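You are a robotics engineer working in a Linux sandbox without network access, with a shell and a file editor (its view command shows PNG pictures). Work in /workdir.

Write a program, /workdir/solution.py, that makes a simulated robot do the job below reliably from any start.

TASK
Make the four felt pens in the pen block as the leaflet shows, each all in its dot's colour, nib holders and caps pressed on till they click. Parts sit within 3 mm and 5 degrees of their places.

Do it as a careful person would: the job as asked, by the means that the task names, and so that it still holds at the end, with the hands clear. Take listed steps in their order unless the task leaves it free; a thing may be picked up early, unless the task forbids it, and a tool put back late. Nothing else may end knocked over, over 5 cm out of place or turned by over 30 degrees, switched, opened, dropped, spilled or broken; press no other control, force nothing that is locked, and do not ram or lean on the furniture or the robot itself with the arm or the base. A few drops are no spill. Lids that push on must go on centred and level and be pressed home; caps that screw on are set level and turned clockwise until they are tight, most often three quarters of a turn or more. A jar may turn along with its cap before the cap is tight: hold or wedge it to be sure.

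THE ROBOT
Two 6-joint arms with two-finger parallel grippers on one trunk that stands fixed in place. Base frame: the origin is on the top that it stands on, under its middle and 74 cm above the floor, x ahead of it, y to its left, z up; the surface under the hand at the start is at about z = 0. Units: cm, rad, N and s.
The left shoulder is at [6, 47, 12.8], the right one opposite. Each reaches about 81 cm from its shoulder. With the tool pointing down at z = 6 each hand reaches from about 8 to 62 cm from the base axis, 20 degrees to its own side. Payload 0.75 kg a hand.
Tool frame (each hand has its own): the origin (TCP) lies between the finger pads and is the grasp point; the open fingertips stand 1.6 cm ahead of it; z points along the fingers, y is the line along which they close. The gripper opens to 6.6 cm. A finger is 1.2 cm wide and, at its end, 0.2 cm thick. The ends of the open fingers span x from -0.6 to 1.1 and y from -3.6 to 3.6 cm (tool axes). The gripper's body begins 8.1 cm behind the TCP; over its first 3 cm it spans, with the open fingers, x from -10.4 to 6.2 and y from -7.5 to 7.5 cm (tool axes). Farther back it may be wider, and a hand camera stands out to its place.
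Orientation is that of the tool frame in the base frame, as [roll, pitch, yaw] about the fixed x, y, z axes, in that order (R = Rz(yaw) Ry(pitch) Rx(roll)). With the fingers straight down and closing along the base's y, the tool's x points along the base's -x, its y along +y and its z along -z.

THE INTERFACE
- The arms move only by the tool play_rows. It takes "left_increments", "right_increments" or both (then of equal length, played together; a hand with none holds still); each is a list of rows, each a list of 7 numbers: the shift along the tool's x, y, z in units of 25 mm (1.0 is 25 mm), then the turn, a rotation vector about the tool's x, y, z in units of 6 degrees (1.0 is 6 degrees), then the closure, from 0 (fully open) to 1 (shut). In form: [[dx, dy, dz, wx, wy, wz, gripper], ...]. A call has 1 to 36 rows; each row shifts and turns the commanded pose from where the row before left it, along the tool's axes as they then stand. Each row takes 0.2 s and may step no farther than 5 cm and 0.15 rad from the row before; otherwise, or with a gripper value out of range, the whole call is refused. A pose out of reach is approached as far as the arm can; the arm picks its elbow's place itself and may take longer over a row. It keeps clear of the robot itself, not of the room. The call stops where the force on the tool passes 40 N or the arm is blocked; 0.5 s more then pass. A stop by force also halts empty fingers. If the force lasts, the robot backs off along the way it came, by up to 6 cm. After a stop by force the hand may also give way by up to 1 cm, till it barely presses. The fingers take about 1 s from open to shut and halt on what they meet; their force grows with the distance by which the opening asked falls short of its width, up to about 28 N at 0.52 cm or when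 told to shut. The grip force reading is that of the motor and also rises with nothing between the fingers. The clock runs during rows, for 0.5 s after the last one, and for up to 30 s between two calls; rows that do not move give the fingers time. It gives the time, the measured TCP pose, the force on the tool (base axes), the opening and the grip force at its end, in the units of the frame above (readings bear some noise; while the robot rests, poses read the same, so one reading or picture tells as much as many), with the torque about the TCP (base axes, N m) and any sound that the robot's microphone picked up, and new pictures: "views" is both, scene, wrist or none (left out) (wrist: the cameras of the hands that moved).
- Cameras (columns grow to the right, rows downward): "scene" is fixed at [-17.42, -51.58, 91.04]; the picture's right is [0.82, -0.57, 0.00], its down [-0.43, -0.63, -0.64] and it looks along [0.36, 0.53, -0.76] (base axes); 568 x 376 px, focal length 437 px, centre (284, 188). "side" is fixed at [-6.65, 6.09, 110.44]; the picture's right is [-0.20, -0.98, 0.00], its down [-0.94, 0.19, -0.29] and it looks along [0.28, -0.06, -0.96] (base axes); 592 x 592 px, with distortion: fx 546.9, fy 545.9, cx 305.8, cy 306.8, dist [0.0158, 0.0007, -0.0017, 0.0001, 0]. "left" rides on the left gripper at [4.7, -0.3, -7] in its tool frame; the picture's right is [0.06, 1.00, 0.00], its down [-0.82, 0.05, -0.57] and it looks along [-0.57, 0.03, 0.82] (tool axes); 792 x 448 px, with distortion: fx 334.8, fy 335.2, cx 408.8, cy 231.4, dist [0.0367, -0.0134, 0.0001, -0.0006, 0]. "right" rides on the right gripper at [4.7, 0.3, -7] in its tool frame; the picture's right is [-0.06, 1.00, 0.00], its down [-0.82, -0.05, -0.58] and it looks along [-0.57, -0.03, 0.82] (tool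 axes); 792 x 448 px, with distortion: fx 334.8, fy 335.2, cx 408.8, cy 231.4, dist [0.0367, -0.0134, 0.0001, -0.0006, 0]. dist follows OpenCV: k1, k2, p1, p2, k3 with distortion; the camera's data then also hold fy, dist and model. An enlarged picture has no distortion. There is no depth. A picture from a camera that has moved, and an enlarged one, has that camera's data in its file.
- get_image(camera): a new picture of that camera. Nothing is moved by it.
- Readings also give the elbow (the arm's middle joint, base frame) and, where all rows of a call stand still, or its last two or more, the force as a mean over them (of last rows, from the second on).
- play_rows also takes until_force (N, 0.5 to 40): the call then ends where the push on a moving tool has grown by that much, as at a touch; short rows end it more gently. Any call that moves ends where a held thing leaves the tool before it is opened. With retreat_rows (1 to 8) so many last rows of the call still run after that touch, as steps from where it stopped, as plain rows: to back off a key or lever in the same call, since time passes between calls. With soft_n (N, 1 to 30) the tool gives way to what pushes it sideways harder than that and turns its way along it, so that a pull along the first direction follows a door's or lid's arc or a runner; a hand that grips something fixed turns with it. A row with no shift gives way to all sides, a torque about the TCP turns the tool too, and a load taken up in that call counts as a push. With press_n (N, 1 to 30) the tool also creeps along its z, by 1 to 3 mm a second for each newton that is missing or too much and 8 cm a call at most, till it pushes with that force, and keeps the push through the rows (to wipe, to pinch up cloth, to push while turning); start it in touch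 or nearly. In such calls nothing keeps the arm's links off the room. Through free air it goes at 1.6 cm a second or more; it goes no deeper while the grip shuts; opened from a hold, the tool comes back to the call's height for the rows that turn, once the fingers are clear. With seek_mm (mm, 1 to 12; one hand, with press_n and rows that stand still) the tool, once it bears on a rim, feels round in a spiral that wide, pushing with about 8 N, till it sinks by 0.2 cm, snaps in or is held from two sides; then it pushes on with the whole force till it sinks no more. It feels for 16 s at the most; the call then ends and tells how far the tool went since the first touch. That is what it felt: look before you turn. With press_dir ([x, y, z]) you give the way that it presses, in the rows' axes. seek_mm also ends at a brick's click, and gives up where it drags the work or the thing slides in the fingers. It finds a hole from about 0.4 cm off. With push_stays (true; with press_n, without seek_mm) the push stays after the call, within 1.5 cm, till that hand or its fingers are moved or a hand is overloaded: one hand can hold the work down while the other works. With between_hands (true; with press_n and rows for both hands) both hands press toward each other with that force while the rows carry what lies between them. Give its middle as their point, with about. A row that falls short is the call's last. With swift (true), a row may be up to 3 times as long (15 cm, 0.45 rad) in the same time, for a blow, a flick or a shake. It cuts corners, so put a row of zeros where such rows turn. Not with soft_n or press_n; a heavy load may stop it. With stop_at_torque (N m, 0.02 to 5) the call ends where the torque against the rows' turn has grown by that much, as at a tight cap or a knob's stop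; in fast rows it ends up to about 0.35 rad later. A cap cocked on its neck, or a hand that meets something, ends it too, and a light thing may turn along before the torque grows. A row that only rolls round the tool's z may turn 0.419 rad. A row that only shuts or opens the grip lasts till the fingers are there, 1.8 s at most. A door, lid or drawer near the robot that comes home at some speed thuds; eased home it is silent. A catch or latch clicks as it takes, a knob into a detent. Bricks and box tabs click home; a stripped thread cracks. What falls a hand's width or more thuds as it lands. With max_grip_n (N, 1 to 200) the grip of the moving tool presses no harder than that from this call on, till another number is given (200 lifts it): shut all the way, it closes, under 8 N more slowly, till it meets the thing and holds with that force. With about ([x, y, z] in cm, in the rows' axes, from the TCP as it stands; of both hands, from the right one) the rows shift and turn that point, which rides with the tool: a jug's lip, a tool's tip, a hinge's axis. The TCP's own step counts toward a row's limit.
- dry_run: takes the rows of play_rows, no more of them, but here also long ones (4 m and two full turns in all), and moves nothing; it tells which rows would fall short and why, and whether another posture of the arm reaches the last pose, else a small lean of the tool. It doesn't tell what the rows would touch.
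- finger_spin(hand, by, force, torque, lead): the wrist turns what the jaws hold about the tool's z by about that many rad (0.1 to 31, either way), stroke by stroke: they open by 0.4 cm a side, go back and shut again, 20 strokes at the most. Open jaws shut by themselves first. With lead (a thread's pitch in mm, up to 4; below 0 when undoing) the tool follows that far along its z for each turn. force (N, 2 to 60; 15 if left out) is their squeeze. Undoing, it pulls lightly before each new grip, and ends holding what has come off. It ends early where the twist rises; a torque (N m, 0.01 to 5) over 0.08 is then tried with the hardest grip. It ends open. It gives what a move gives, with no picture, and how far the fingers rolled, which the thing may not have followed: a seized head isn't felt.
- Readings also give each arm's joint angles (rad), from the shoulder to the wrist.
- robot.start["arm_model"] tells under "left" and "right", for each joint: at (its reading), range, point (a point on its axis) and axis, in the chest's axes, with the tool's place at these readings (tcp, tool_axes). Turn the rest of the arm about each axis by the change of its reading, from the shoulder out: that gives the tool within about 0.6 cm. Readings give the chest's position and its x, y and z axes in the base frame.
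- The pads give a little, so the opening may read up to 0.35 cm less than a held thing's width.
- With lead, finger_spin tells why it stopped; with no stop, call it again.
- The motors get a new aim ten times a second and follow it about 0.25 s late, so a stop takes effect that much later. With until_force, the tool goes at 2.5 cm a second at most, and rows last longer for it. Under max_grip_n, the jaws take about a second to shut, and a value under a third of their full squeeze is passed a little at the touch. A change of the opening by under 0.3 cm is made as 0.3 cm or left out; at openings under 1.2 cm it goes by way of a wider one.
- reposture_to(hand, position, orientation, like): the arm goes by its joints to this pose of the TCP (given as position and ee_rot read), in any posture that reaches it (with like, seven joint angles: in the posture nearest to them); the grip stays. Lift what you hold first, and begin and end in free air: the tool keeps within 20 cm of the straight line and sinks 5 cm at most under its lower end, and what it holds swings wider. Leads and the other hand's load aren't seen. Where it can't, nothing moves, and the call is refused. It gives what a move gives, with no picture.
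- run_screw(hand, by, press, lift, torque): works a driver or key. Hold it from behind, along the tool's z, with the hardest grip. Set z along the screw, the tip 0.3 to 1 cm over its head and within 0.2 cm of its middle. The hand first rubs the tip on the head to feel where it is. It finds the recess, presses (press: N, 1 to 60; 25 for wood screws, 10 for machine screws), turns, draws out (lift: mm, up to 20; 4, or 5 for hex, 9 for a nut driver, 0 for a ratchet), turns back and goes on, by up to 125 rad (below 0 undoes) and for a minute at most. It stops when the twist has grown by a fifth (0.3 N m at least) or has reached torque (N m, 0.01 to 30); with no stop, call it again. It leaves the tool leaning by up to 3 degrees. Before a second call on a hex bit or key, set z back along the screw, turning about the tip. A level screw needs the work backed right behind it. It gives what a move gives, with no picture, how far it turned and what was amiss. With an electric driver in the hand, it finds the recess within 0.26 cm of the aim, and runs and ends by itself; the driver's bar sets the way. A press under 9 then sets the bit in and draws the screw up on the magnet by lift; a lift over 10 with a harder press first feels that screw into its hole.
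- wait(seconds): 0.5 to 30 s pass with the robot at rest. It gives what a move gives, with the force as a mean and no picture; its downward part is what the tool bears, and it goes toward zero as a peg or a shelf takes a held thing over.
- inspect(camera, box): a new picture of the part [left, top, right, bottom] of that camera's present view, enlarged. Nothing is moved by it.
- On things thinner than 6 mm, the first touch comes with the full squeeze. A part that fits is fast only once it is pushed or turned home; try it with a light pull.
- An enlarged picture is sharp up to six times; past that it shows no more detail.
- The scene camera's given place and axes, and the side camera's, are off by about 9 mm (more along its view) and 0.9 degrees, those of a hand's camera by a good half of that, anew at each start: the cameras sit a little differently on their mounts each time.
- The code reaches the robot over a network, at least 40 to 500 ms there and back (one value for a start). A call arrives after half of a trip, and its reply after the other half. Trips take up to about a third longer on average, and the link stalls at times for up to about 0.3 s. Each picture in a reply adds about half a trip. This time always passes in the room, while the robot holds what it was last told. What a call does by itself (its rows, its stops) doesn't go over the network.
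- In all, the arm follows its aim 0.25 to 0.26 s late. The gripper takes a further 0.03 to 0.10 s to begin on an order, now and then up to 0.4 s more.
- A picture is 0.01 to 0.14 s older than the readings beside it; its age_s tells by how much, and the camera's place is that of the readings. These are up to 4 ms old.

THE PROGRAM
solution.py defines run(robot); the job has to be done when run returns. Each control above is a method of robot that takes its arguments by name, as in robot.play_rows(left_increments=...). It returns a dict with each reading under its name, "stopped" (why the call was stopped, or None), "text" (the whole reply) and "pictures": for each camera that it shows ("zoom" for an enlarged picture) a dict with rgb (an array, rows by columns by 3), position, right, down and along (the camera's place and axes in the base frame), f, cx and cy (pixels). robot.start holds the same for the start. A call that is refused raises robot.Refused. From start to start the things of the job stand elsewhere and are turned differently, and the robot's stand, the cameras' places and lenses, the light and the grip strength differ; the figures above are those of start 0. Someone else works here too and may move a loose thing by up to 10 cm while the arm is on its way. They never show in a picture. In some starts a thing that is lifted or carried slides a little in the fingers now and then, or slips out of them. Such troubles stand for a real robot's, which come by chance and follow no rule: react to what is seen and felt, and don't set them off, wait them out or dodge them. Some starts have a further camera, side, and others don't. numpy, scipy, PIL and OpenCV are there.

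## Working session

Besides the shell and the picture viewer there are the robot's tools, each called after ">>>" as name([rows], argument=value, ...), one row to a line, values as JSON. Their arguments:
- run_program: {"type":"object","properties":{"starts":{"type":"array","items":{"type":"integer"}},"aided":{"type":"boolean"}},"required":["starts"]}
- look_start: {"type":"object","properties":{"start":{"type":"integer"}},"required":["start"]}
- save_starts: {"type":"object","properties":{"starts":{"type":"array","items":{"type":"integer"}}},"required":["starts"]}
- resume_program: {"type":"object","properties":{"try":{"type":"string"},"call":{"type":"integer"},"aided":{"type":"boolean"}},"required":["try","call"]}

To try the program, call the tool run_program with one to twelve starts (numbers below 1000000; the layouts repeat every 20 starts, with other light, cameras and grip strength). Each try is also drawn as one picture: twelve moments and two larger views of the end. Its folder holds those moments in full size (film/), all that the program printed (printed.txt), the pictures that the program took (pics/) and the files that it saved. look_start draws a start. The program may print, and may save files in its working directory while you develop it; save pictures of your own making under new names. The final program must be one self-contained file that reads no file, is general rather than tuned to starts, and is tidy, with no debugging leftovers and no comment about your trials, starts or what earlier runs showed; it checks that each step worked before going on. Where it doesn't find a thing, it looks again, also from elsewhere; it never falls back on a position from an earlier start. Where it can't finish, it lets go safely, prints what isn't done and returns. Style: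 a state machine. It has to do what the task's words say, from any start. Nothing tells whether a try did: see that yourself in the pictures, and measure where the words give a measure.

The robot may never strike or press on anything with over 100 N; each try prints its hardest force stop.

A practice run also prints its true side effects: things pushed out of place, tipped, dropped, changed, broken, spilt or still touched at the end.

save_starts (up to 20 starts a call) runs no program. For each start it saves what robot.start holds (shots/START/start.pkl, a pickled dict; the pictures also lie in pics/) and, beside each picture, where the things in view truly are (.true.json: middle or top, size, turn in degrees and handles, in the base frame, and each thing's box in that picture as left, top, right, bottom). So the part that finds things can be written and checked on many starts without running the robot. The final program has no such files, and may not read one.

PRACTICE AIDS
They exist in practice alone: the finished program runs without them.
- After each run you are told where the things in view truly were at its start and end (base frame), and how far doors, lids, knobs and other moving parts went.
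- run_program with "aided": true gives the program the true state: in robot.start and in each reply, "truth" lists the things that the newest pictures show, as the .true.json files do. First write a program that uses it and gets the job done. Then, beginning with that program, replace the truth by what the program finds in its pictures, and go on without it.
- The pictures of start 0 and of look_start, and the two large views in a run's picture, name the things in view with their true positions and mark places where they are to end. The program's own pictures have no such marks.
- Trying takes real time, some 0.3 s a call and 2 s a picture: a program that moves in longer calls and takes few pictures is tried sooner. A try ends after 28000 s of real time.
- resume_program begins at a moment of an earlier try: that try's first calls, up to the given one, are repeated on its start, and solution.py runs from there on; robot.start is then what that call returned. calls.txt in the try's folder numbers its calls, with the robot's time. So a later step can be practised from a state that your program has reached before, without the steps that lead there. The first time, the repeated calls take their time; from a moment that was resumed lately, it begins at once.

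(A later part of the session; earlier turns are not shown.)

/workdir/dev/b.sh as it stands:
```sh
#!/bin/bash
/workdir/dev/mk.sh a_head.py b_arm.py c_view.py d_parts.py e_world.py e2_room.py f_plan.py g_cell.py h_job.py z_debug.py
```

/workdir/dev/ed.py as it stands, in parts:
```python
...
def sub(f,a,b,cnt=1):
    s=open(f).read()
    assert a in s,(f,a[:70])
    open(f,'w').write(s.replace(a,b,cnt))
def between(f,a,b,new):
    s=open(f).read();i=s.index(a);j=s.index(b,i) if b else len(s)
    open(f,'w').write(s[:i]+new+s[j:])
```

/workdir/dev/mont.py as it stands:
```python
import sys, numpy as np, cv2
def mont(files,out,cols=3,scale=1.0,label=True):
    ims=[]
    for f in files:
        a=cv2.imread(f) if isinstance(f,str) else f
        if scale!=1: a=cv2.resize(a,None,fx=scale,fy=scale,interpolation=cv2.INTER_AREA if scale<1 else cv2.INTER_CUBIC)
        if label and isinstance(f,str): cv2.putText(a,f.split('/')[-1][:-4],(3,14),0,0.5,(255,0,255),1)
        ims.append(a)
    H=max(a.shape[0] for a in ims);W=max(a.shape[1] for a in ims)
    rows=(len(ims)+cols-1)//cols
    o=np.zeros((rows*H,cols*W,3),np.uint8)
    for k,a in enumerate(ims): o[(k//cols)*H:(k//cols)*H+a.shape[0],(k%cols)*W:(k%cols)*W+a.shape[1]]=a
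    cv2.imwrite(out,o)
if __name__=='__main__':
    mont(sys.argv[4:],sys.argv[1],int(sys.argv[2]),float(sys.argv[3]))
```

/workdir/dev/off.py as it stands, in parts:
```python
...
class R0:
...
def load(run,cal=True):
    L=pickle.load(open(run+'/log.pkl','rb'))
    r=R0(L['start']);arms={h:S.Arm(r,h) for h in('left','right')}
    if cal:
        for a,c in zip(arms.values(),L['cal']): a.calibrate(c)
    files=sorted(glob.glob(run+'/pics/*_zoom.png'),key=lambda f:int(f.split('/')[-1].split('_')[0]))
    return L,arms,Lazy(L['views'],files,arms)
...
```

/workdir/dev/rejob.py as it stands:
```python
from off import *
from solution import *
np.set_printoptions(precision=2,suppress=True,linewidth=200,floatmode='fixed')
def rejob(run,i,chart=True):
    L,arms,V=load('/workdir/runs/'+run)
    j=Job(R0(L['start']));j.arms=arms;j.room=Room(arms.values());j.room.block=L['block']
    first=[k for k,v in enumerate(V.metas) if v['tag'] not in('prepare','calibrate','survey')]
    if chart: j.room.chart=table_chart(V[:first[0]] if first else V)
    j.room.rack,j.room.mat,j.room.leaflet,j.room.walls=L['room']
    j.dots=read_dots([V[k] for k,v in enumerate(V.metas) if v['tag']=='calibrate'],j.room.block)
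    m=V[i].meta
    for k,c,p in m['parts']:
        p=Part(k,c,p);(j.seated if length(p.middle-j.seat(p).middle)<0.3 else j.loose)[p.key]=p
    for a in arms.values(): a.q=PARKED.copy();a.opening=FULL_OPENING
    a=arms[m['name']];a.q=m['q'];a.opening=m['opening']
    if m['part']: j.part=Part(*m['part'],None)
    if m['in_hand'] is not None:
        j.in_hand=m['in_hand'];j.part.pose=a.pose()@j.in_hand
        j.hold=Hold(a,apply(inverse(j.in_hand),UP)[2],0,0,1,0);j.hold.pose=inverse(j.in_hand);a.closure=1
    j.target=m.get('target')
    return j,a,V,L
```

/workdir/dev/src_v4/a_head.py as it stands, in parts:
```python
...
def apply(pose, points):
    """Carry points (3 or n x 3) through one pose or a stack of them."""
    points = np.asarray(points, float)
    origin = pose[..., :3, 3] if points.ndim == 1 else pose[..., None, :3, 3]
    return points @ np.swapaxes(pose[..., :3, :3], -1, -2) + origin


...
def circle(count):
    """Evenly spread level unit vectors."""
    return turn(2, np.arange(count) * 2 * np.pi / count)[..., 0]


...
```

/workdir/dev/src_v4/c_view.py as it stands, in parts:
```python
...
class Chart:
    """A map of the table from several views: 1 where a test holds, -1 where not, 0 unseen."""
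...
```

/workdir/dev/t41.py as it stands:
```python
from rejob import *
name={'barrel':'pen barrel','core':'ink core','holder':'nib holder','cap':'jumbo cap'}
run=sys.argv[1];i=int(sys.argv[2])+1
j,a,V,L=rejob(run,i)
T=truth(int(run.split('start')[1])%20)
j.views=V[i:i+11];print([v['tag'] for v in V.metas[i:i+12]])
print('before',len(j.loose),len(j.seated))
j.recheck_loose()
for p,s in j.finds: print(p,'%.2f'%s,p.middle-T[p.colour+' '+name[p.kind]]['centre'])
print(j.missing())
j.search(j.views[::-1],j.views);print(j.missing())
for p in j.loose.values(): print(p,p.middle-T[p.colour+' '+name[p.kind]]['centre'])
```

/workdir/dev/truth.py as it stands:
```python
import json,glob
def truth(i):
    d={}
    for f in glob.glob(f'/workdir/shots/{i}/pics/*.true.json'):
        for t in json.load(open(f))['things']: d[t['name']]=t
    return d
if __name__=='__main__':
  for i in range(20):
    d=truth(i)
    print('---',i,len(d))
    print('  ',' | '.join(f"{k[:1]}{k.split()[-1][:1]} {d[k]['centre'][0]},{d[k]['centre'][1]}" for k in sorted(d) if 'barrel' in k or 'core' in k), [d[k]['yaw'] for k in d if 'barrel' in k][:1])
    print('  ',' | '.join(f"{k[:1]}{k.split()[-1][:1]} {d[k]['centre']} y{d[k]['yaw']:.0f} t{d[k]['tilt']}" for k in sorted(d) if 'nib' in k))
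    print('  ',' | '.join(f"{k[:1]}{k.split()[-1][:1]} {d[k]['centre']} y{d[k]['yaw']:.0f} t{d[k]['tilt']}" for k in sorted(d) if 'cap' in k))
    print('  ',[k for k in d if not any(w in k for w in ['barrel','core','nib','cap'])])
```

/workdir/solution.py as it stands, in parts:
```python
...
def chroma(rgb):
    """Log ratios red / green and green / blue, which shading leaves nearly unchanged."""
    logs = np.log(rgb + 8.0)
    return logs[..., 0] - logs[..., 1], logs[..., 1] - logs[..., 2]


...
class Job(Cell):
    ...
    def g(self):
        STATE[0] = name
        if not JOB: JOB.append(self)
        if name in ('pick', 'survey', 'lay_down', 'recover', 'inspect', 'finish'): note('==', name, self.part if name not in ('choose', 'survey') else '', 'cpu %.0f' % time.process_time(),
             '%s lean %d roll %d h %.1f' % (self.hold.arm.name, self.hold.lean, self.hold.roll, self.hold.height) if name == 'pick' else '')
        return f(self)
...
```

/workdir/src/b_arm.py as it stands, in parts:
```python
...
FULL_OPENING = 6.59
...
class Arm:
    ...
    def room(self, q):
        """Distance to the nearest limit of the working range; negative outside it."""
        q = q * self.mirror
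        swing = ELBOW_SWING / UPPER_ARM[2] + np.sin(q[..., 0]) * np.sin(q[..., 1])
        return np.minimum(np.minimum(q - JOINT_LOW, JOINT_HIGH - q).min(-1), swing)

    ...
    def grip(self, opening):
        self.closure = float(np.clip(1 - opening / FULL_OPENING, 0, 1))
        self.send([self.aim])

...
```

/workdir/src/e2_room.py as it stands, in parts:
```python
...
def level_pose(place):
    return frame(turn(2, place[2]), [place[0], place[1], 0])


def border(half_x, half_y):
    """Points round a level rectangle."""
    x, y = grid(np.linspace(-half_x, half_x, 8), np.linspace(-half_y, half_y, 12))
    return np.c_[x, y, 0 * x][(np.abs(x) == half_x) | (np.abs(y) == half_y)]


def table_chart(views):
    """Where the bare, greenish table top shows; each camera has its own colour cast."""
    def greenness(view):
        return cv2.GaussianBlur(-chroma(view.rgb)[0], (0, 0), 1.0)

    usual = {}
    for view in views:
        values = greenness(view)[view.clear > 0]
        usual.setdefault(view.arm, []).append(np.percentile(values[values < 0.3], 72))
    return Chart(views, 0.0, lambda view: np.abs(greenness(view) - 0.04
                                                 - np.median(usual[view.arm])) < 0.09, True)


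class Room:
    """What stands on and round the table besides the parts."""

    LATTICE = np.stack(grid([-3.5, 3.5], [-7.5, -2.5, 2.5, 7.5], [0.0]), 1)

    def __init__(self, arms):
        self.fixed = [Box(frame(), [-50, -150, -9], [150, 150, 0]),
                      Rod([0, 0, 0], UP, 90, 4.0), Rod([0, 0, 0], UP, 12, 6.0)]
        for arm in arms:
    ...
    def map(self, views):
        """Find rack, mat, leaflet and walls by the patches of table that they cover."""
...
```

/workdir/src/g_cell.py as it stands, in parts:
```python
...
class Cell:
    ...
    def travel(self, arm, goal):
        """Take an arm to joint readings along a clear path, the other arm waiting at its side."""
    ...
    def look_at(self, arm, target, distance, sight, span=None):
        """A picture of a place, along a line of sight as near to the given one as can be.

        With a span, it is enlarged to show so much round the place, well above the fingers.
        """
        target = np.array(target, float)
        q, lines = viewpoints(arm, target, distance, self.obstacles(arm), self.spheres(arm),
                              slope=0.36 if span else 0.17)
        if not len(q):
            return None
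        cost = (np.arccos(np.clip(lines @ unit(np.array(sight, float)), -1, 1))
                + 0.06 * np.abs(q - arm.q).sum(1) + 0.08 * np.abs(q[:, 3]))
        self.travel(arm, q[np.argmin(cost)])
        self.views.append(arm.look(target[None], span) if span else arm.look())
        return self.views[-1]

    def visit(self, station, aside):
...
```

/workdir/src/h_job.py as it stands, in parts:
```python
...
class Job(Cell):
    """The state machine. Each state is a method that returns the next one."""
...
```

```bash
cd /workdir/dev; timeout 500 python3 t41.py 019_start37 27; timeout 300 python3 t41.py 019_start37 60 | tail -18
```

```text
['survey', 'survey', 'survey', 'survey', 'survey', 'survey', 'survey', 'survey', 'survey', 'survey', 'survey', 'survey']
before 16 0
red barrel 0.00 [ 0.18 -0.20 -0.05]
green barrel 0.56 [ 0.21 -0.07 -0.40]
green core 0.32 [ 23.62 -34.04   0.52]
blue barrel 0.62 [ 0.40  0.15 -0.75]
red core 1.00 [ 0.12 -0.12 -0.10]
yellow core 0.93 [ 0.17 -0.01  0.02]
yellow barrel 0.78 [ 0.13 -0.27 -0.39]
blue core 0.95 [ 0.20 -0.06 -0.13]
red cap 0.91 [-0.20 -0.26  0.08]
red holder 0.97 [-0.40 -0.13  0.20]
yellow holder 0.88 [-0.31 -0.12  0.07]
yellow cap 0.90 [-0.38 -0.17  0.29]
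green holder 0.88 [-0.38 -0.10  0.15]
green cap 0.91 [-0.32 -0.15  0.04]
blue cap 0.92 [-0.54 -0.15 -0.01]
blue holder 0.72 [-0.24 -0.12  0.11]
[('barrel', 'red'), ('barrel', 'green'), ('barrel', 'blue'), ('core', 'green')]
[('barrel', 'red'), ('barrel', 'green'), ('core', 'green')]
red core [ 0.12 -0.12 -0.10]
red holder [-0.40 -0.13  0.20]
blue core [ 0.20 -0.06 -0.13]
yellow core [ 0.17 -0.01  0.02]
blue cap [-0.54 -0.15 -0.01]
green cap [-0.32 -0.15  0.04]
red cap [-0.20 -0.26  0.08]
yellow cap [-0.38 -0.17  0.29]
green holder [-0.38 -0.10  0.15]
yellow holder [-0.31 -0.12  0.07]
yellow barrel [ 0.13 -0.27 -0.39]
blue holder [-0.24 -0.12  0.11]
blue barrel [ 0.40  0.15 -0.75]
green core 1.00 [ 0.26 -0.06 -0.02]
green barrel 0.73 [ 0.08 -0.23 -0.28]
[('barrel', 'yellow'), ('barrel', 'blue'), ('cap', 'blue')]
[('barrel', 'yellow'), ('barrel', 'blue')]
blue core [ 0.22 -0.10  0.11]
green core [ 0.26 -0.06 -0.02]
red holder [-0.42 -0.13  0.20]
yellow cap [-0.44 -0.15  0.27]
red core [ 0.17 -0.05  0.09]
yellow core [ 0.11 -0.11  0.12]
green cap [-0.36 -0.16  0.09]
green holder [-0.40 -0.11  0.18]
red cap [-0.19 -0.23  0.09]
yellow holder [-0.38 -0.09  0.20]
red barrel [ 0.17 -0.17 -0.34]
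green barrel [ 0.08 -0.23 -0.28]
blue holder [-0.22 -0.11  0.12]
blue cap [-0.48 -0.14  0.11]
```

```bash
cd /workdir/dev; python3 ov.py 019_start37 17,18,19,20,28,29,30,31 0.75 2; python3 t23.py 019_start37
```

```text
019_start37 missing [] wrong [] lowest right 0.71 highest wrong [('0.57', 'blue core'), ('0.55', 'yellow core')] doubtful []
    err [('bc', -0.5, -0.1, -0.0)]Traceback (most recent call last):
  File "/workdir/dev/ov.py", line 22, in <module>
    im=draw(V[i],V[min(i+1,len(V)-1)].meta if V[min(i+1,len(V)-1)].tag==V[i].tag else V[i].meta) if len(sys.argv)<6 else V[i].raw.copy()
       ~~~~^^^^^^^^^^^^^^^^^^^^^^^^^^^^^^^^^^^^^^^^^^^^^^^^^^^^^^^^^^^^^^^^^^^^^^^^^^^^^^^^^^^^^
  File "/workdir/dev/ov.py", line 12, in draw
    pts=pts[pts[:,2]>S.sunk(p)]
                     ^^^^^^
AttributeError: module 'solution' has no attribute 'sunk'
```

View /tmp/ov.png

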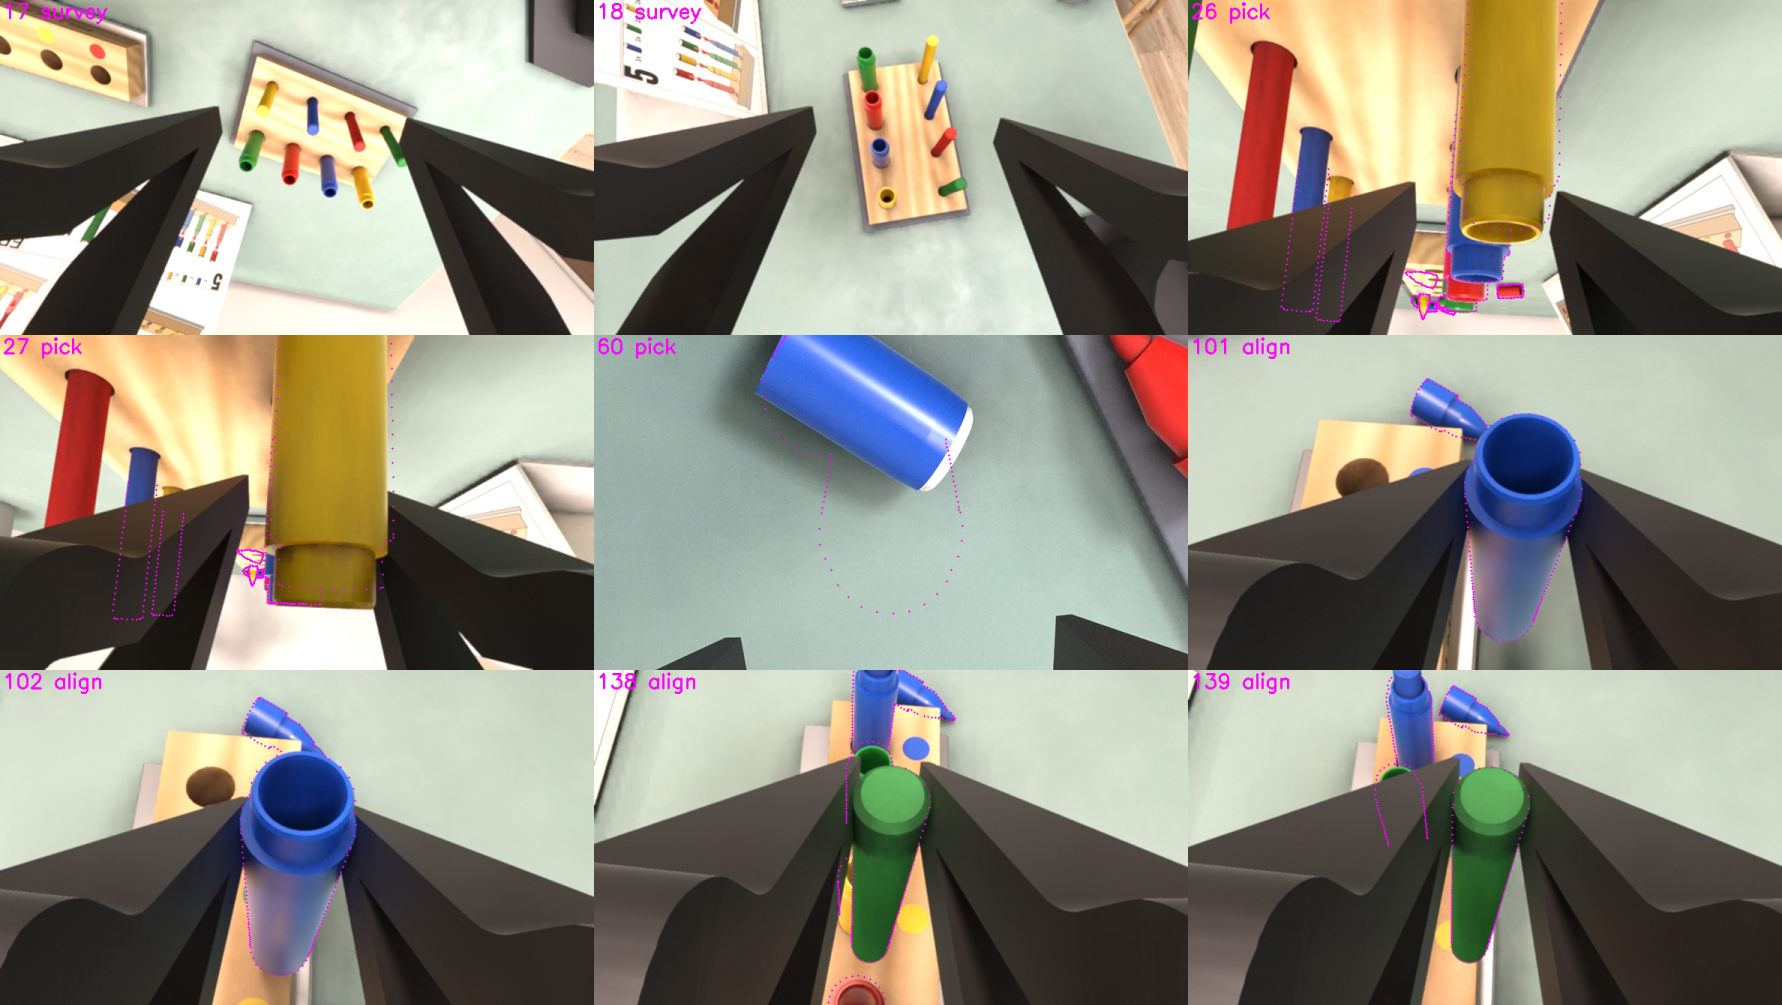

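```bash
cd /workdir/dev; sed -i 's/S.sunk(p)/S.SUNK*(p.standing and p.long)/' ov.py; python3 ov.py 019_start37 19,20,21,22,28,29,30,31 0.7 3
```

```text
(no output)
```

View /tmp/ov.png

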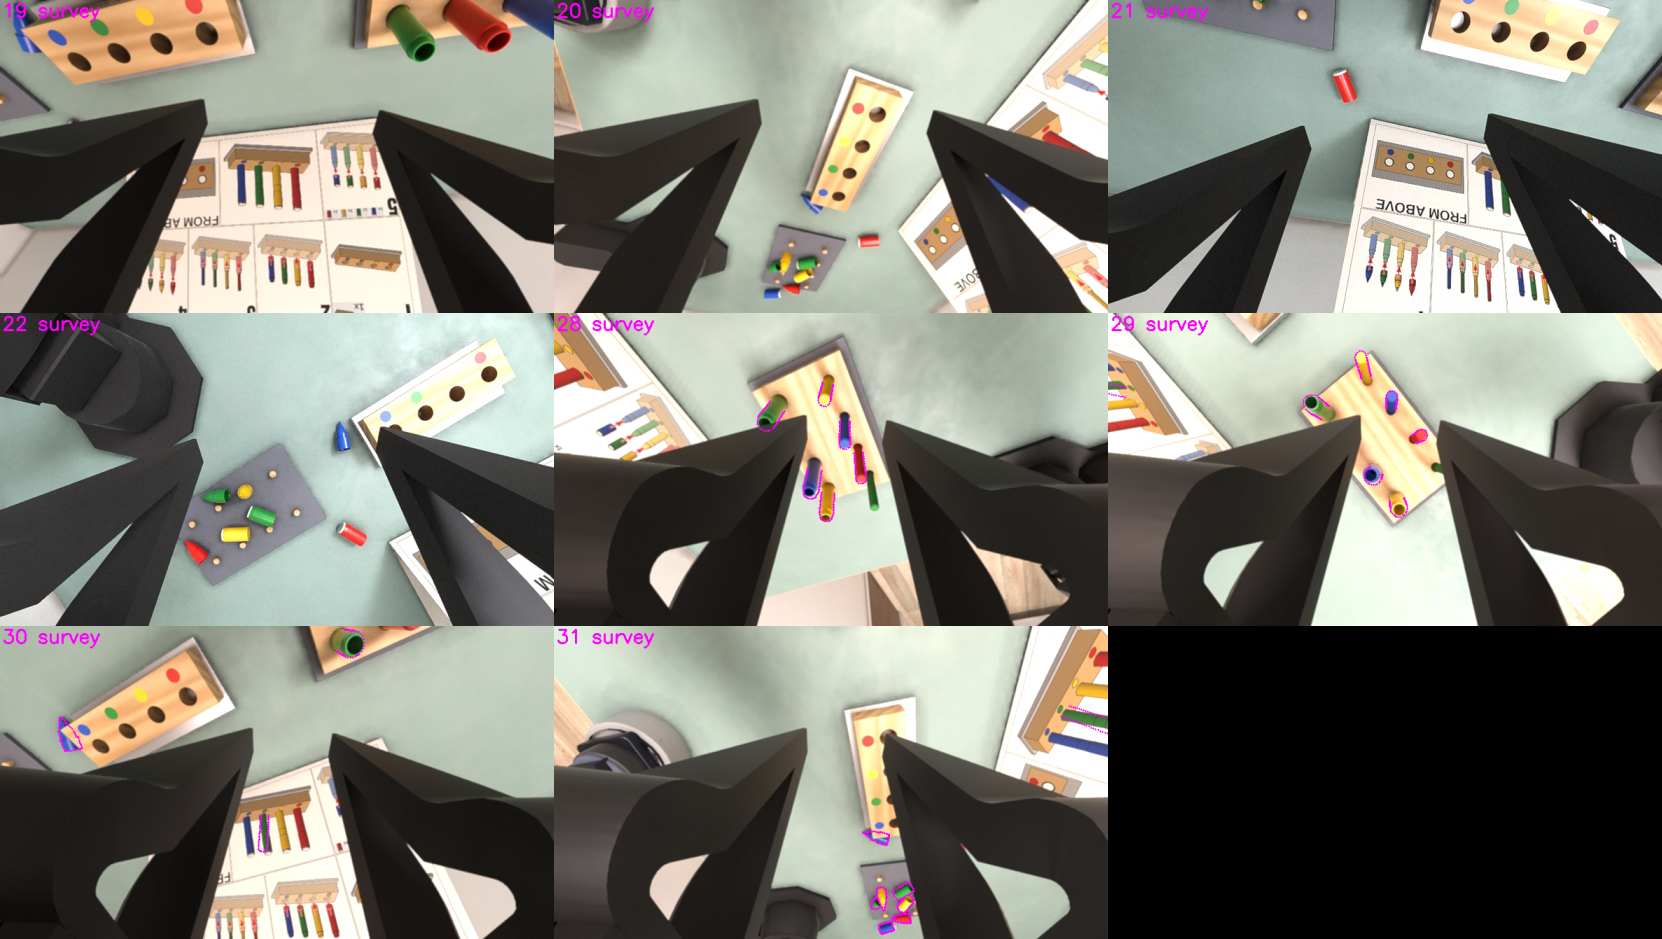

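```bash
cd /workdir/dev; ls ../runs | tail -40 | tr '\n' ' '; cat > t42.py <<'EOF'
from rejob import *
LY=pickle.load(open('/workdir/dev/layouts.pkl','rb'))
for run in sys.argv[1:]:
    st=int(run.split('start')[1])
    L,arms,V=load('/workdir/runs/'+run)
    J=Job(R0(L['start']));J.room.block=L['block'];n=[i for i,v in enumerate(V.metas) if v['tag']=='survey'][0]+9
    J.views=V[:n]
    pl=Chart.place;out=[]
    def p2(s,*a):
        r=pl(s,*a);out.append(r);return r
    Chart.place=p2
    J.room.map(J.views);Chart.place=pl
    print(run,['%.2f'%s for _,s in out],out[-1][0],LY[st%20]['leaflet'],np.array(J.room.walls),flush=True)
    if run.endswith('37'):
        im=np.uint8((J.room.chart.values+1)*127);im=cv2.cvtColor(im,cv2.COLOR_GRAY2BGR)
        inner, outer = border(4, 20.2) + [4.8, 0, 0], border(5, 21.8) + [4.2, 0, 0]
        for pts,c in((inner,(0,0,255)),(outer[outer[:,0]<8],(0,255,0))):
            for p in apply(level_pose(out[-1][0]),pts): cv2.circle(im,(int((p[0]+5)*4),int((p[1]+105)*4)),2,c,-1)
        cv2.imwrite('/tmp/ch.png',im)
EOF
timeout 560 python3 t42.py $(ls ../runs | grep -E '^01[789]_')
```

```text
006_start1 006_start13 006_start4 006_start9 007_start0 008_start0 008_start11 008_start19 009_start0 009_start13 009_start31 009_start6 010_start0 011_start0 012_start0 013_start0 014_start0 015_start20 015_start21 015_start22 015_start23 016_start24 016_start25 016_start26 016_start27 016_start28 016_start29 017_start30 017_start32 017_start33 017_start34 017_start35 017_start36 018_start30 019_start37 019_start38 019_start39 019_start50 019_start51 019_start56 017_start30 ['0.91', '0.89', '0.72', '0.90'] [43.29  6.99 -0.09] [44.12  6.53 -0.12] [ 67.50 -68.00]
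017_start32 ['0.88', '0.88', '0.49', '0.92'] [46.88 -7.59 -0.08] [48.25 -1.02 -0.17] [ 68.75 -78.50]
017_start33 ['0.90', '0.90', '0.35', '0.85'] [45.30  4.93 -0.08] [44.12  2.64 -0.09] [ 68.00 -68.25]
017_start34 ['0.90', '0.94', '0.72', '0.86'] [48.43  1.38 -0.14] [45.75  2.09 -0.23] [ 73.50 -67.75]
017_start35 ['0.87', '0.95', '0.71', '0.83'] [49.41  5.79  0.07] [53.00  5.88  0.05] [ 72.50 -63.00]
017_start36 ['0.86', '0.89', '0.54', '0.83'] [46.15  3.50 -0.08] [46.25  2.80 -0.11] [ 72.75 -63.25]Traceback (most recent call last):
  File "/workdir/dev/t42.py", line 5, in <module>
    L,arms,V=load('/workdir/runs/'+run)
             ~~~~^^^^^^^^^^^^^^^^^^^^^^
  File "/workdir/dev/off.py", line 11, in load
    L=pickle.load(open(run+'/log.pkl','rb'))
                  ~~~~^^^^^^^^^^^^^^^^^^^^^
FileNotFoundError: [Errno 2] No such file or directory: '/workdir/runs/018_start30/log.pkl'
```

View /tmp/ch.png

```text
The path /tmp/ch.png does not exist. Please provide a valid path.
```

```bash
cd /workdir/dev; timeout 560 python3 t42.py $(ls ../runs | grep -E '^01[569]_')
```

```text
015_start20 ['0.89', '0.88', '0.62', '0.92'] [43.94  0.08  0.10] [43.00 -0.30  0.08] [ 67.75 -63.25]
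015_start21 ['0.85', '0.78', '0.43', '0.87'] [43.76 -3.02  0.19] [42.25 -5.62  0.14] [ 69.00 -68.75]
015_start22 ['0.91', '0.85', '0.45', '0.90'] [45.60 -4.79  0.00] [48.38 -5.70  0.00] [ 67.75 -68.00]
015_start23 ['0.89', '0.91', '0.44', '0.87'] [47.68  2.70 -0.04] [45.62  2.81 -0.02] [ 68.75 -63.50]
016_start24 ['0.90', '0.87', '0.58', '0.85'] [46.44 -0.16  0.10] [47.50 -2.20  0.05] [ 72.75 -62.75]
016_start25 ['0.91', '0.84', '0.28', '0.90'] [ 48.46 -16.27   0.21] [ 50.25 -17.00   0.23] [ 72.50 -78.25]
016_start26 ['0.92', '0.83', '0.53', '0.85'] [41.94  4.36 -0.11] [42.62  6.67 -0.11] [ 68.50 -68.25]
016_start27 ['0.85', '0.85', '0.51', '0.87'] [47.57  8.74 -0.20] [48.38 10.97 -0.20] [ 73.75 -63.50]
016_start28 ['0.87', '0.87', '0.82', '0.92'] [50.57 10.48  0.00] [49.38 10.98 -0.05] [ 73.50 -62.75]
016_start29 ['0.87', '0.87', '0.61', '0.86'] [51.37  8.33  0.02] [50.50 10.01  0.00] [ 73.75 -63.50]
019_start37 ['0.84', '0.89', '0.65', '0.83'] [48.54 -4.91 -0.04] [48.00 -4.23 -0.06] [ 73.00 -78.50]
019_start38 ['0.88', '0.96', '0.68', '0.90'] [50.21 -1.83  0.10] [50.38 -2.45  0.09] [ 72.25 -73.25]
019_start39 ['0.83', '0.85', '0.78', '0.81'] [ 48.20 -14.98  -0.04] [ 49.00 -13.52  -0.05] [ 72.50 -77.75]
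019_start50 ['0.90', '0.87', '0.74', '0.90'] [43.35  6.93 -0.09] [44.12  6.53 -0.12] [ 67.50 -68.00]
019_start51 ['0.89', '0.83', '0.69', '0.89'] [43.05 -2.81  0.21] [42.12 -2.96  0.16] [ 67.25 -73.50]
019_start56 ['0.86', '0.87', '0.53', '0.81'] [46.12  3.51 -0.08] [46.25  2.80 -0.11] [ 72.75 -63.25]
```

View /tmp/ch.png

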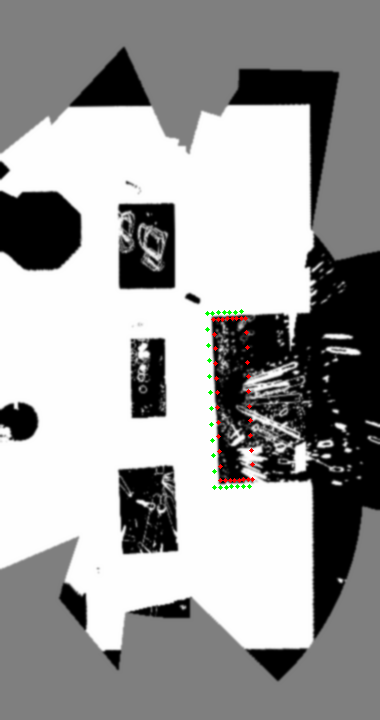

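```bash
cd /workdir/dev; cat off.py; ls ../runs/019_start37; ls ../runs/019_start37/pics | head -30; grep -h "found" ../runs/01[5679]_*/notes.txt | cut -c1-140 | head -60
```

```text
import sys,pickle,glob,cv2,numpy as np
sys.path.insert(0,'/workdir');sys.path.insert(0,'/workdir/dev')
import os;os.chdir("/tmp")
import solution as S
S.View.__init__=getattr(S,"_view_init",S.View.__init__)
from mont import mont
from truth import truth
class R0:
    def __init__(s,start): s.start=start
def load(run,cal=True):
    L=pickle.load(open(run+'/log.pkl','rb'))
    r=R0(L['start']);arms={h:S.Arm(r,h) for h in('left','right')}
    if cal:
        for a,c in zip(arms.values(),L['cal']): a.calibrate(c)
    files=sorted(glob.glob(run+'/pics/*_zoom.png'),key=lambda f:int(f.split('/')[-1].split('_')[0]))
    return L,arms,Lazy(L['views'],files,arms)
import functools
class Lazy:
    def __init__(s,metas,files,arms): s.metas,s.files,s.arms=metas,files,arms;s.get=functools.lru_cache(70)(s.make)
    def __len__(s): return min(len(s.metas),len(s.files))
    def make(s,i):
        m,f=s.metas[i],s.files[i];a=s.arms[m['name']];keep=a.q,a.opening;a.q=m['q'];a.opening=m['opening'];raw=cv2.imread(f)
        v=S.View(a,dict(m['picture'],rgb=raw[...,::-1]));v.tag=m['tag'];v.file=f;v.raw=raw;v.meta=m;a.q,a.opening=keep;return v
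    def __getitem__(s,i):
        r=range(len(s))[i]
        return [s.get(k) for k in r] if isinstance(i,slice) else s.get(r)
calls.txt
film
film.png
log.pkl
notes.txt
pics
printed.txt
solution.py
000_left.json
000_left.png
000_right.json
000_right.png
000_scene.json
000_scene.png
000_side.json
000_side.png
008_zoom.json
008_zoom.png
010_zoom.json
010_zoom.png
013_zoom.json
013_zoom.png
015_zoom.json
015_zoom.png
018_zoom.json
018_zoom.png
020_zoom.json
020_zoom.png
024_zoom.json
024_zoom.png
026_zoom.json
026_zoom.png
029_zoom.json
029_zoom.png
033_zoom.json
033_zoom.png
036_zoom.json
036_zoom.png
v25 found [] [25.94 37.08  0.17] [ 26.74 -27.77  -0.00] [43.94  0.08  0.10] (np.float64(67.75), np.float64(-63.25))
v37 found [('cap', 'yellow')] [28.01 32.73  0.06] [ 28.46 -32.82  -0.03] [43.76 -3.02  0.19] (np.float64(69.0), np.float64(-68.75))
v153 found [('cap', 'yellow')] [28.26 32.48  0.05] [ 28.41 -32.57  -0.02] [43.76 -3.27  0.17] (np.float64(68.25), np.float64(-68.75))
v176 found [('cap', 'yellow')] [28.01 32.98  0.06] [ 28.41 -32.42  -0.02] [43.51 -3.02  0.17] (np.float64(68.75), np.float64(-68.5))
v199 found [('cap', 'yellow')] [28.01 32.48  0.06] [ 28.36 -32.57  -0.02] [43.51 -3.02  0.17] (np.float64(68.75), np.float64(-68.75))
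v222 found [('cap', 'yellow')] [27.76 32.48  0.08] [ 28.41 -32.52  -0.01] [43.51 -3.02  0.17] (np.float64(69.0), np.float64(-68.75))
v37 found [('cap', 'yellow')] [26.60 31.46 -0.03] [ 27.20 -33.24   0.00] [45.60 -4.79  0.02] (np.float64(67.75), np.float64(-68.0))
v111 found [('cap', 'yellow'), ('cap', 'green')] [26.35 31.21  0.00] [ 28.05 -36.64   0.03] [45.60 -5.04 -0.01] (np.float64(67.5), np.float6
v136 found [('cap', 'yellow'), ('cap', 'green')] [26.60 31.46  0.00] [ 28.00 -36.14   0.03] [45.60 -5.04 -0.01] (np.float64(67.5), np.float6
v181 found [('cap', 'yellow'), ('cap', 'green')] [26.35 31.71 -0.03] [ 28.00 -36.59   0.03] [45.85 -4.79  0.00] (np.float64(67.75), np.float
v206 found [('core', 'blue'), ('cap', 'yellow'), ('cap', 'green')] [26.35 31.46 -0.03] [ 28.00 -36.64   0.03] [45.85 -5.04 -0.01] (np.float6
v229 found [] [26.60 31.21 -0.03] [ 28.00 -36.54   0.03] [45.60 -5.04  0.00] (np.float64(67.5), np.float64(-68.25))
v275 found [] [26.35 31.46 -0.02] [ 28.00 -36.59   0.03] [45.60 -5.04 -0.01] (np.float64(67.5), np.float64(-68.25))
v25 found [] [26.68 37.95  0.12] [ 27.13 -28.15  -0.02] [47.68  2.70 -0.04] (np.float64(68.75), np.float64(-63.5))
v25 found [] [29.94 36.59  0.00] [ 32.84 -27.91   0.12] [46.44 -0.16  0.10] (np.float64(72.75), np.float64(-62.75))
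v133 found [] [29.69 36.59  0.00] [ 32.79 -28.06   0.13] [46.44 -0.16  0.08] (np.float64(73.25), np.float64(-63.0))
v151 found [] [29.69 36.34  0.02] [ 32.79 -27.81   0.13] [46.19 -0.16  0.08] (np.float64(73.0), np.float64(-63.0))
v164 found [] [29.69 36.59  0.00] [ 32.74 -27.86   0.13] [46.19  0.09  0.10] (np.float64(73.0), np.float64(-62.5))
v183 found [] [29.69 36.34  0.00] [ 32.84 -27.91   0.12] [46.44 -0.16  0.07] (np.float64(72.25), np.float64(-62.75))
v25 found [] [30.96 20.73  0.00] [ 30.81 -45.62  -0.20] [ 48.46 -16.27   0.21] (np.float64(72.5), np.float64(-78.25))
v45 found [] [31.21 20.48  0.02] [ 30.86 -45.72  -0.19] [ 48.21 -16.02   0.21] (np.float64(72.25), np.float64(-78.5))
v25 found [] [25.69 32.36 -0.05] [ 27.44 -31.74   0.07] [41.69  4.36 -0.11] (np.float64(68.5), np.float64(-68.25))
v152 found [('core', 'red'), ('holder', 'red')] [25.69 31.86 -0.03] [ 27.54 -31.74   0.07] [41.94  4.61 -0.09] (np.float64(67.75), np.float6
v175 found [('core', 'red'), ('holder', 'red')] [25.94 32.11 -0.03] [ 27.44 -31.54   0.07] [41.69  4.36 -0.11] (np.float64(68.25), np.float6
v201 found [('core', 'red'), ('holder', 'red')] [25.69 32.11 -0.05] [ 27.44 -31.74   0.07] [41.94  4.61 -0.11] (np.float64(68.25), np.float6
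v224 found [('core', 'red'), ('holder', 'red')] [25.69 32.11 -0.05] [ 27.54 -31.74   0.07] [41.94  4.36 -0.09] (np.float64(68.25), np.float6
v247 found [('core', 'red'), ('holder', 'red')] [25.94 31.86 -0.03] [ 27.44 -31.64   0.07] [41.94  4.61 -0.11] (np.float64(68.25), np.float6
v272 found [('core', 'red'), ('holder', 'red')] [25.69 32.11 -0.05] [ 27.44 -31.79   0.07] [41.94  4.61 -0.12] (np.float64(68.0), np.float64
v302 found [('core', 'red'), ('holder', 'red')] [25.69 32.11 -0.02] [ 27.54 -31.54   0.07] [41.69  4.36 -0.11] (np.float64(67.75), np.float6
v326 found [('core', 'red'), ('holder', 'red'), ('cap', 'green')] [25.69 32.11 -0.03] [ 27.44 -31.74   0.07] [41.69  4.61 -0.11] (np.float64
v350 found [('core', 'red'), ('holder', 'red')] [25.69 32.11 -0.05] [ 27.59 -31.74   0.07] [41.69  4.61 -0.09] (np.float64(67.75), np.float6
v28 found [] [32.32 37.74 -0.09] [ 30.77 -30.01   0.12] [47.82  8.99 -0.22] (np.float64(73.75), np.float64(-63.5))
v120 found [] [32.07 37.49 -0.06] [ 30.72 -29.91   0.12] [47.57  9.24 -0.20] (np.float64(72.5), np.float64(-63.5))
v155 found [('cap', 'red')] [32.32 38.24 -0.08] [ 30.62 -29.86   0.12] [47.32  8.99 -0.20] (np.float64(73.5), np.float64(-63.75))
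v184 found [('cap', 'red')] [32.07 37.49 -0.06] [ 30.67 -29.91   0.11] [47.57  9.24 -0.18] (np.float64(73.75), np.float64(-63.5))
v195 found [] [32.07 37.74 -0.06] [ 30.72 -29.91   0.12] [47.07  8.74 -0.18] (np.float64(73.5), np.float64(-63.5))
v221 found [('cap', 'red')] [32.32 36.99 -0.06] [ 30.62 -29.91   0.12] [47.57  9.24 -0.18] (np.float64(73.5), np.float64(-63.5))
v244 found [('cap', 'red')] [32.07 37.49 -0.06] [ 30.67 -30.01   0.12] [47.57  8.99 -0.20] (np.float64(73.25), np.float64(-63.75))
v25 found [] [32.32 38.48 -0.05] [ 32.87 -27.57   0.02] [50.57 10.48  0.00] (np.float64(73.5), np.float64(-62.75))
v123 found [('core', 'yellow'), ('holder', 'yellow')] [32.32 38.48 -0.03] [ 32.82 -27.72   0.01] [50.57 10.98  0.00] (np.float64(73.75), np.
v146 found [('core', 'yellow'), ('holder', 'yellow')] [32.32 38.23 -0.02] [ 32.82 -27.57   0.02] [50.57 10.73  0.00] (np.float64(73.75), np.
v169 found [('core', 'yellow'), ('holder', 'yellow')] [32.32 38.23 -0.03] [ 32.77 -27.72   0.00] [50.57 10.48 -0.01] (np.float64(73.75), np.
v192 found [('core', 'yellow'), ('holder', 'yellow')] [32.32 38.23 -0.05] [ 32.97 -27.72   0.01] [50.32 10.73  0.02] (np.float64(73.5), np.f
v215 found [('core', 'yellow'), ('holder', 'yellow')] [32.32 38.23 -0.03] [ 32.82 -27.62   0.02] [50.32 10.73 -0.01] (np.float64(73.5), np.f
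v259 found [('core', 'yellow'), ('core', 'green'), ('holder', 'yellow'), ('holder', 'green')] [32.32 38.48 -0.03] [ 32.87 -27.72   0.02] [50
v282 found [('core', 'yellow'), ('holder', 'yellow')] [32.07 38.23 -0.03] [ 32.87 -27.57   0.02] [50.32 10.73 -0.03] (np.float64(73.5), np.f
v317 found [('core', 'yellow'), ('holder', 'yellow')] [32.32 38.48 -0.03] [ 32.72 -27.72   0.01] [50.32 10.98  0.00] (np.float64(73.5), np.f
v345 found [('core', 'yellow'), ('holder', 'yellow')] [32.32 38.48 -0.03] [ 32.92 -27.72   0.01] [50.32 10.73  0.00] (np.float64(73.5), np.f
v28 found [] [31.62 36.08  0.41] [ 32.77 -31.37   0.04] [51.37  8.33  0.02] (np.float64(74.0), np.float64(-63.5))
v122 found [] [31.62 35.58  0.36] [ 33.12 -31.07   0.05] [51.37  8.33  0.00] (np.float64(73.25), np.float64(-63.5))
v140 found [] [31.37 35.58  0.39] [ 33.12 -31.07   0.05] [51.37  8.08  0.00] (np.float64(74.0), np.float64(-63.5))
v153 found [] [31.37 35.83  0.39] [ 33.07 -31.07   0.04] [51.37  8.33  0.02] (np.float64(73.75), np.float64(-63.5))
v178 found [] [31.87 35.83  0.39] [ 33.12 -31.12   0.05] [51.62  8.58  0.03] (np.float64(73.0), np.float64(-63.5))
v202 found [('cap', 'blue')] [31.37 35.83  0.39] [ 33.02 -31.12   0.04] [51.12  8.58  0.00] (np.float64(74.0), np.float64(-63.5))
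v225 found [('cap', 'blue')] [31.62 35.83  0.36] [ 33.02 -31.12   0.04] [51.12  8.83  0.02] (np.float64(73.25), np.float64(-63.5))
v248 found [('cap', 'blue')] [31.37 35.58  0.38] [ 33.12 -31.07   0.05] [51.37  8.33  0.00] (np.float64(73.0), np.float64(-63.5))
v259 found [] [31.37 35.83  0.39] [ 33.12 -31.07   0.05] [51.37  8.83  0.03] (np.float64(73.75), np.float64(-63.5))
v283 found [('cap', 'red'), ('cap', 'blue')] [31.62 35.58  0.41] [ 33.12 -31.17   0.05] [51.12  8.33  0.00] (np.float64(73.0), np.float64(-6
v294 found [] [31.37 35.58  0.38] [ 33.12 -30.97   0.05] [51.37  8.33  0.00] (np.float64(74.0), np.float64(-63.5))
v318 found [('cap', 'red'), ('cap', 'blue')] [31.37 36.08  0.39] [ 33.02 -31.12   0.04] [51.12  8.33  0.02] (np.float64(73.5), np.float64(-6
```

```bash
cd /workdir/dev; diff <(sed -n '/^def table_chart/,/^    def leaflet_solid/p' ../runs/019_start37/solution.py) <(sed -n '/^def table_chart/,/^    def leaflet_solid/p' ../solution.py); grep -c "None" ../runs/01[5679]_*/notes.txt | grep -v ":0"; cat > t43.py <<'EOF'
from rejob import *
run='019_start37'
L,arms,V=load('/workdir/runs/'+run)
print([ (i,v['tag'],v['name'][0]) for i,v in enumerate(V.metas[:27])])
print(L['block'],L['cal'])
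for i in range(26):
    v=V[i];g=cv2.GaussianBlur(-chroma(v.rgb)[0],(0,0),1.0)[v.clear>0];print(i,v.arm.name,'%.3f'%np.percentile(g[g<0.3],72),v.opening,v.rgb.shape)
EOF
python3 t43.py
```

```text
../runs/015_start20/notes.txt:2
../runs/015_start21/notes.txt:2
../runs/015_start22/notes.txt:2
../runs/015_start23/notes.txt:2
../runs/016_start24/notes.txt:2
../runs/016_start25/notes.txt:2
../runs/016_start26/notes.txt:2
../runs/016_start27/notes.txt:2
../runs/016_start28/notes.txt:2
../runs/016_start29/notes.txt:1
../runs/017_start30/notes.txt:2
../runs/017_start32/notes.txt:2
../runs/017_start33/notes.txt:2
../runs/017_start34/notes.txt:2
../runs/017_start35/notes.txt:2
../runs/017_start36/notes.txt:2
../runs/019_start37/notes.txt:4
../runs/019_start38/notes.txt:2
../runs/019_start39/notes.txt:5
../runs/019_start50/notes.txt:2
../runs/019_start51/notes.txt:2
../runs/019_start56/notes.txt:2
[(0, 'prepare', 'l'), (1, 'calibrate', 'l'), (2, 'calibrate', 'l'), (3, 'calibrate', 'l'), (4, 'calibrate', 'l'), (5, 'calibrate', 'l'), (6, 'calibrate', 'l'), (7, 'calibrate', 'l'), (8, 'calibrate', 'l'), (9, 'calibrate', 'r'), (10, 'calibrate', 'r'), (11, 'calibrate', 'r'), (12, 'calibrate', 'r'), (13, 'calibrate', 'r'), (14, 'calibrate', 'r'), (15, 'calibrate', 'r'), (16, 'calibrate', 'r'), (17, 'survey', 'l'), (18, 'survey', 'l'), (19, 'survey', 'l'), (20, 'survey', 'l'), (21, 'survey', 'r'), (22, 'survey', 'r'), (23, 'survey', 'r'), (24, 'survey', 'r'), (25, 'survey', 'r'), (26, 'pick', 'l')]
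[ 32.29 -10.66   4.16  -0.01] [array([-0.01,  0.00, -0.00,  0.03, -0.01,  0.01, -0.00,  0.00, -0.09,  0.49,  0.45, -0.00, -0.01, -0.00]), array([-0.02, -0.00, -0.01,  0.03,  0.03, -0.02,  0.00,  0.00, -0.16, -0.15,  0.78, -0.00,  0.00,  0.00])]
0 left 0.057 6.59 (447, 792, 3)
1 left 0.047 6.59 (447, 792, 3)
2 left 0.052 6.59 (447, 792, 3)
3 left 0.050 6.59 (447, 792, 3)
4 left 0.050 6.59 (447, 792, 3)
5 left 0.050 6.59 (447, 792, 3)
6 left 0.052 6.59 (447, 792, 3)
7 left 0.049 6.59 (447, 792, 3)
8 left 0.049 6.59 (447, 792, 3)
9 right 0.108 6.59 (447, 792, 3)
10 right 0.111 6.59 (447, 792, 3)
11 right 0.108 6.59 (447, 792, 3)
12 right 0.111 6.59 (447, 792, 3)
13 right 0.103 6.59 (447, 792, 3)
14 right 0.118 6.59 (447, 792, 3)
15 right 0.112 6.59 (447, 792, 3)
16 right 0.106 6.59 (447, 792, 3)
17 left 0.045 6.59 (447, 792, 3)
18 left 0.052 6.59 (447, 792, 3)
19 left 0.051 6.59 (447, 792, 3)
20 left 0.054 6.59 (447, 792, 3)
21 right 0.111 6.59 (447, 792, 3)
22 right 0.107 6.59 (447, 792, 3)
23 right 0.112 6.59 (447, 792, 3)
24 right 0.115 6.59 (447, 792, 3)
25 right 0.112 6.59 (447, 792, 3)
```

```bash
cd /workdir/dev; python3 - <<'EOF'
from ed import *
between('e2_room.py','def table_chart(views):','class Room:','''def table_chart(views):
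    """Where the bare, greenish table top shows; each camera has its own colour cast."""
    def greenness(view):
        return cv2.GaussianBlur(-chroma(view.rgb)[0], (0, 0), 1.0)

    def bare(view):
        excess = greenness(view) - np.median(usual[view.arm])
        return (excess > -0.05) & (excess < 0.13) & (view.rgb[..., 0] < 242)

    usual = {}
    for view in views:
        values = greenness(view)[view.clear > 0]
        usual.setdefault(view.arm, []).append(np.percentile(values[values < 0.3], 72))
    return Chart(views, 0.0, bare, True)


''')
sub('g_cell.py','''        self.travel(arm, q[np.argmin(cost)])
''','''        self.travel(arm, q[np.argmin(cost)])
        if arm.closure:
            arm.grip(FULL_OPENING)
''')
EOF
./b.sh; grep -n "look_at(" ../src/*.py; timeout 560 python3 t42.py $(ls ../runs | grep -E '^01[5679]_')
```

```text
2131 ../solution.py
../src/g_cell.py:79:    def look_at(self, arm, target, distance, sight, span=None):
../src/g_cell.py:100:        self.look_at(self.arms[name], target, distance, np.add(sight, aside / 12))
../src/g_cell.py:129:                views = [self.look_at(arm, part.middle, 27, sight, 3 + part.height / 2)
../src/h_job.py:44:            view = self.look_at(self.arms[name], [30, y, 4], 37, [0.4, 0, -1])
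../src/h_job.py:111:        views = [self.look_at(self.arms[name], middle, 27, [1, side, -1], 10)
015_start20 ['0.89', '0.88', '0.62', '0.92'] [43.94  0.08  0.10] [43.00 -0.30  0.08] [ 67.75 -63.25]
015_start21 ['0.85', '0.78', '0.43', '0.87'] [43.76 -3.02  0.19] [42.25 -5.62  0.14] [ 69.00 -68.75]
015_start22 ['0.91', '0.85', '0.45', '0.90'] [45.60 -4.79  0.00] [48.38 -5.70  0.00] [ 67.75 -68.00]
015_start23 ['0.89', '0.91', '0.44', '0.87'] [47.68  2.70 -0.04] [45.62  2.81 -0.02] [ 68.75 -63.50]
016_start24 ['0.90', '0.87', '0.58', '0.85'] [46.44 -0.16  0.10] [47.50 -2.20  0.05] [ 72.75 -62.75]
016_start25 ['0.91', '0.84', '0.28', '0.90'] [ 48.46 -16.27   0.21] [ 50.25 -17.00   0.23] [ 72.50 -78.25]
016_start26 ['0.92', '0.83', '0.53', '0.85'] [41.94  4.36 -0.11] [42.62  6.67 -0.11] [ 68.50 -68.25]
016_start27 ['0.85', '0.85', '0.51', '0.87'] [47.57  8.74 -0.20] [48.38 10.97 -0.20] [ 73.75 -63.50]
016_start28 ['0.87', '0.87', '0.82', '0.92'] [50.57 10.48  0.00] [49.38 10.98 -0.05] [ 73.50 -62.75]
016_start29 ['0.87', '0.87', '0.61', '0.86'] [51.37  8.33  0.02] [50.50 10.01  0.00] [ 73.75 -63.50]
017_start30 ['0.91', '0.89', '0.72', '0.90'] [43.29  6.99 -0.09] [44.12  6.53 -0.12] [ 67.50 -68.00]
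017_start32 ['0.88', '0.88', '0.49', '0.92'] [46.88 -7.59 -0.08] [48.25 -1.02 -0.17] [ 68.75 -78.50]
017_start33 ['0.90', '0.90', '0.35', '0.85'] [45.30  4.93 -0.08] [44.12  2.64 -0.09] [ 68.00 -68.25]
017_start34 ['0.90', '0.94', '0.72', '0.86'] [48.43  1.38 -0.14] [45.75  2.09 -0.23] [ 73.50 -67.75]
017_start35 ['0.88', '0.95', '0.71', '0.83'] [49.41  5.79  0.07] [53.00  5.88  0.05] [ 72.50 -63.00]
017_start36 ['0.86', '0.89', '0.54', '0.83'] [46.15  3.50 -0.08] [46.25  2.80 -0.11] [ 72.75 -63.25]
019_start37 ['0.85', '0.89', '0.65', '0.88'] [48.54 -4.91 -0.04] [48.00 -4.23 -0.06] [ 73.00 -78.50]
019_start38 ['0.88', '0.96', '0.68', '0.90'] [50.21 -1.83  0.10] [50.38 -2.45  0.09] [ 72.25 -73.25]
019_start39 ['0.83', '0.85', '0.78', '0.81'] [ 48.20 -14.98  -0.04] [ 49.00 -13.52  -0.05] [ 72.50 -77.75]
019_start50 ['0.90', '0.87', '0.74', '0.90'] [43.35  6.93 -0.09] [44.12  6.53 -0.12] [ 67.50 -68.00]
019_start51 ['0.89', '0.83', '0.69', '0.89'] [43.05 -2.81  0.21] [42.12 -2.96  0.16] [ 67.25 -73.50]
019_start56 ['0.86', '0.87', '0.53', '0.81'] [46.12  3.51 -0.08] [46.25  2.80 -0.11] [ 72.75 -63.25]
```

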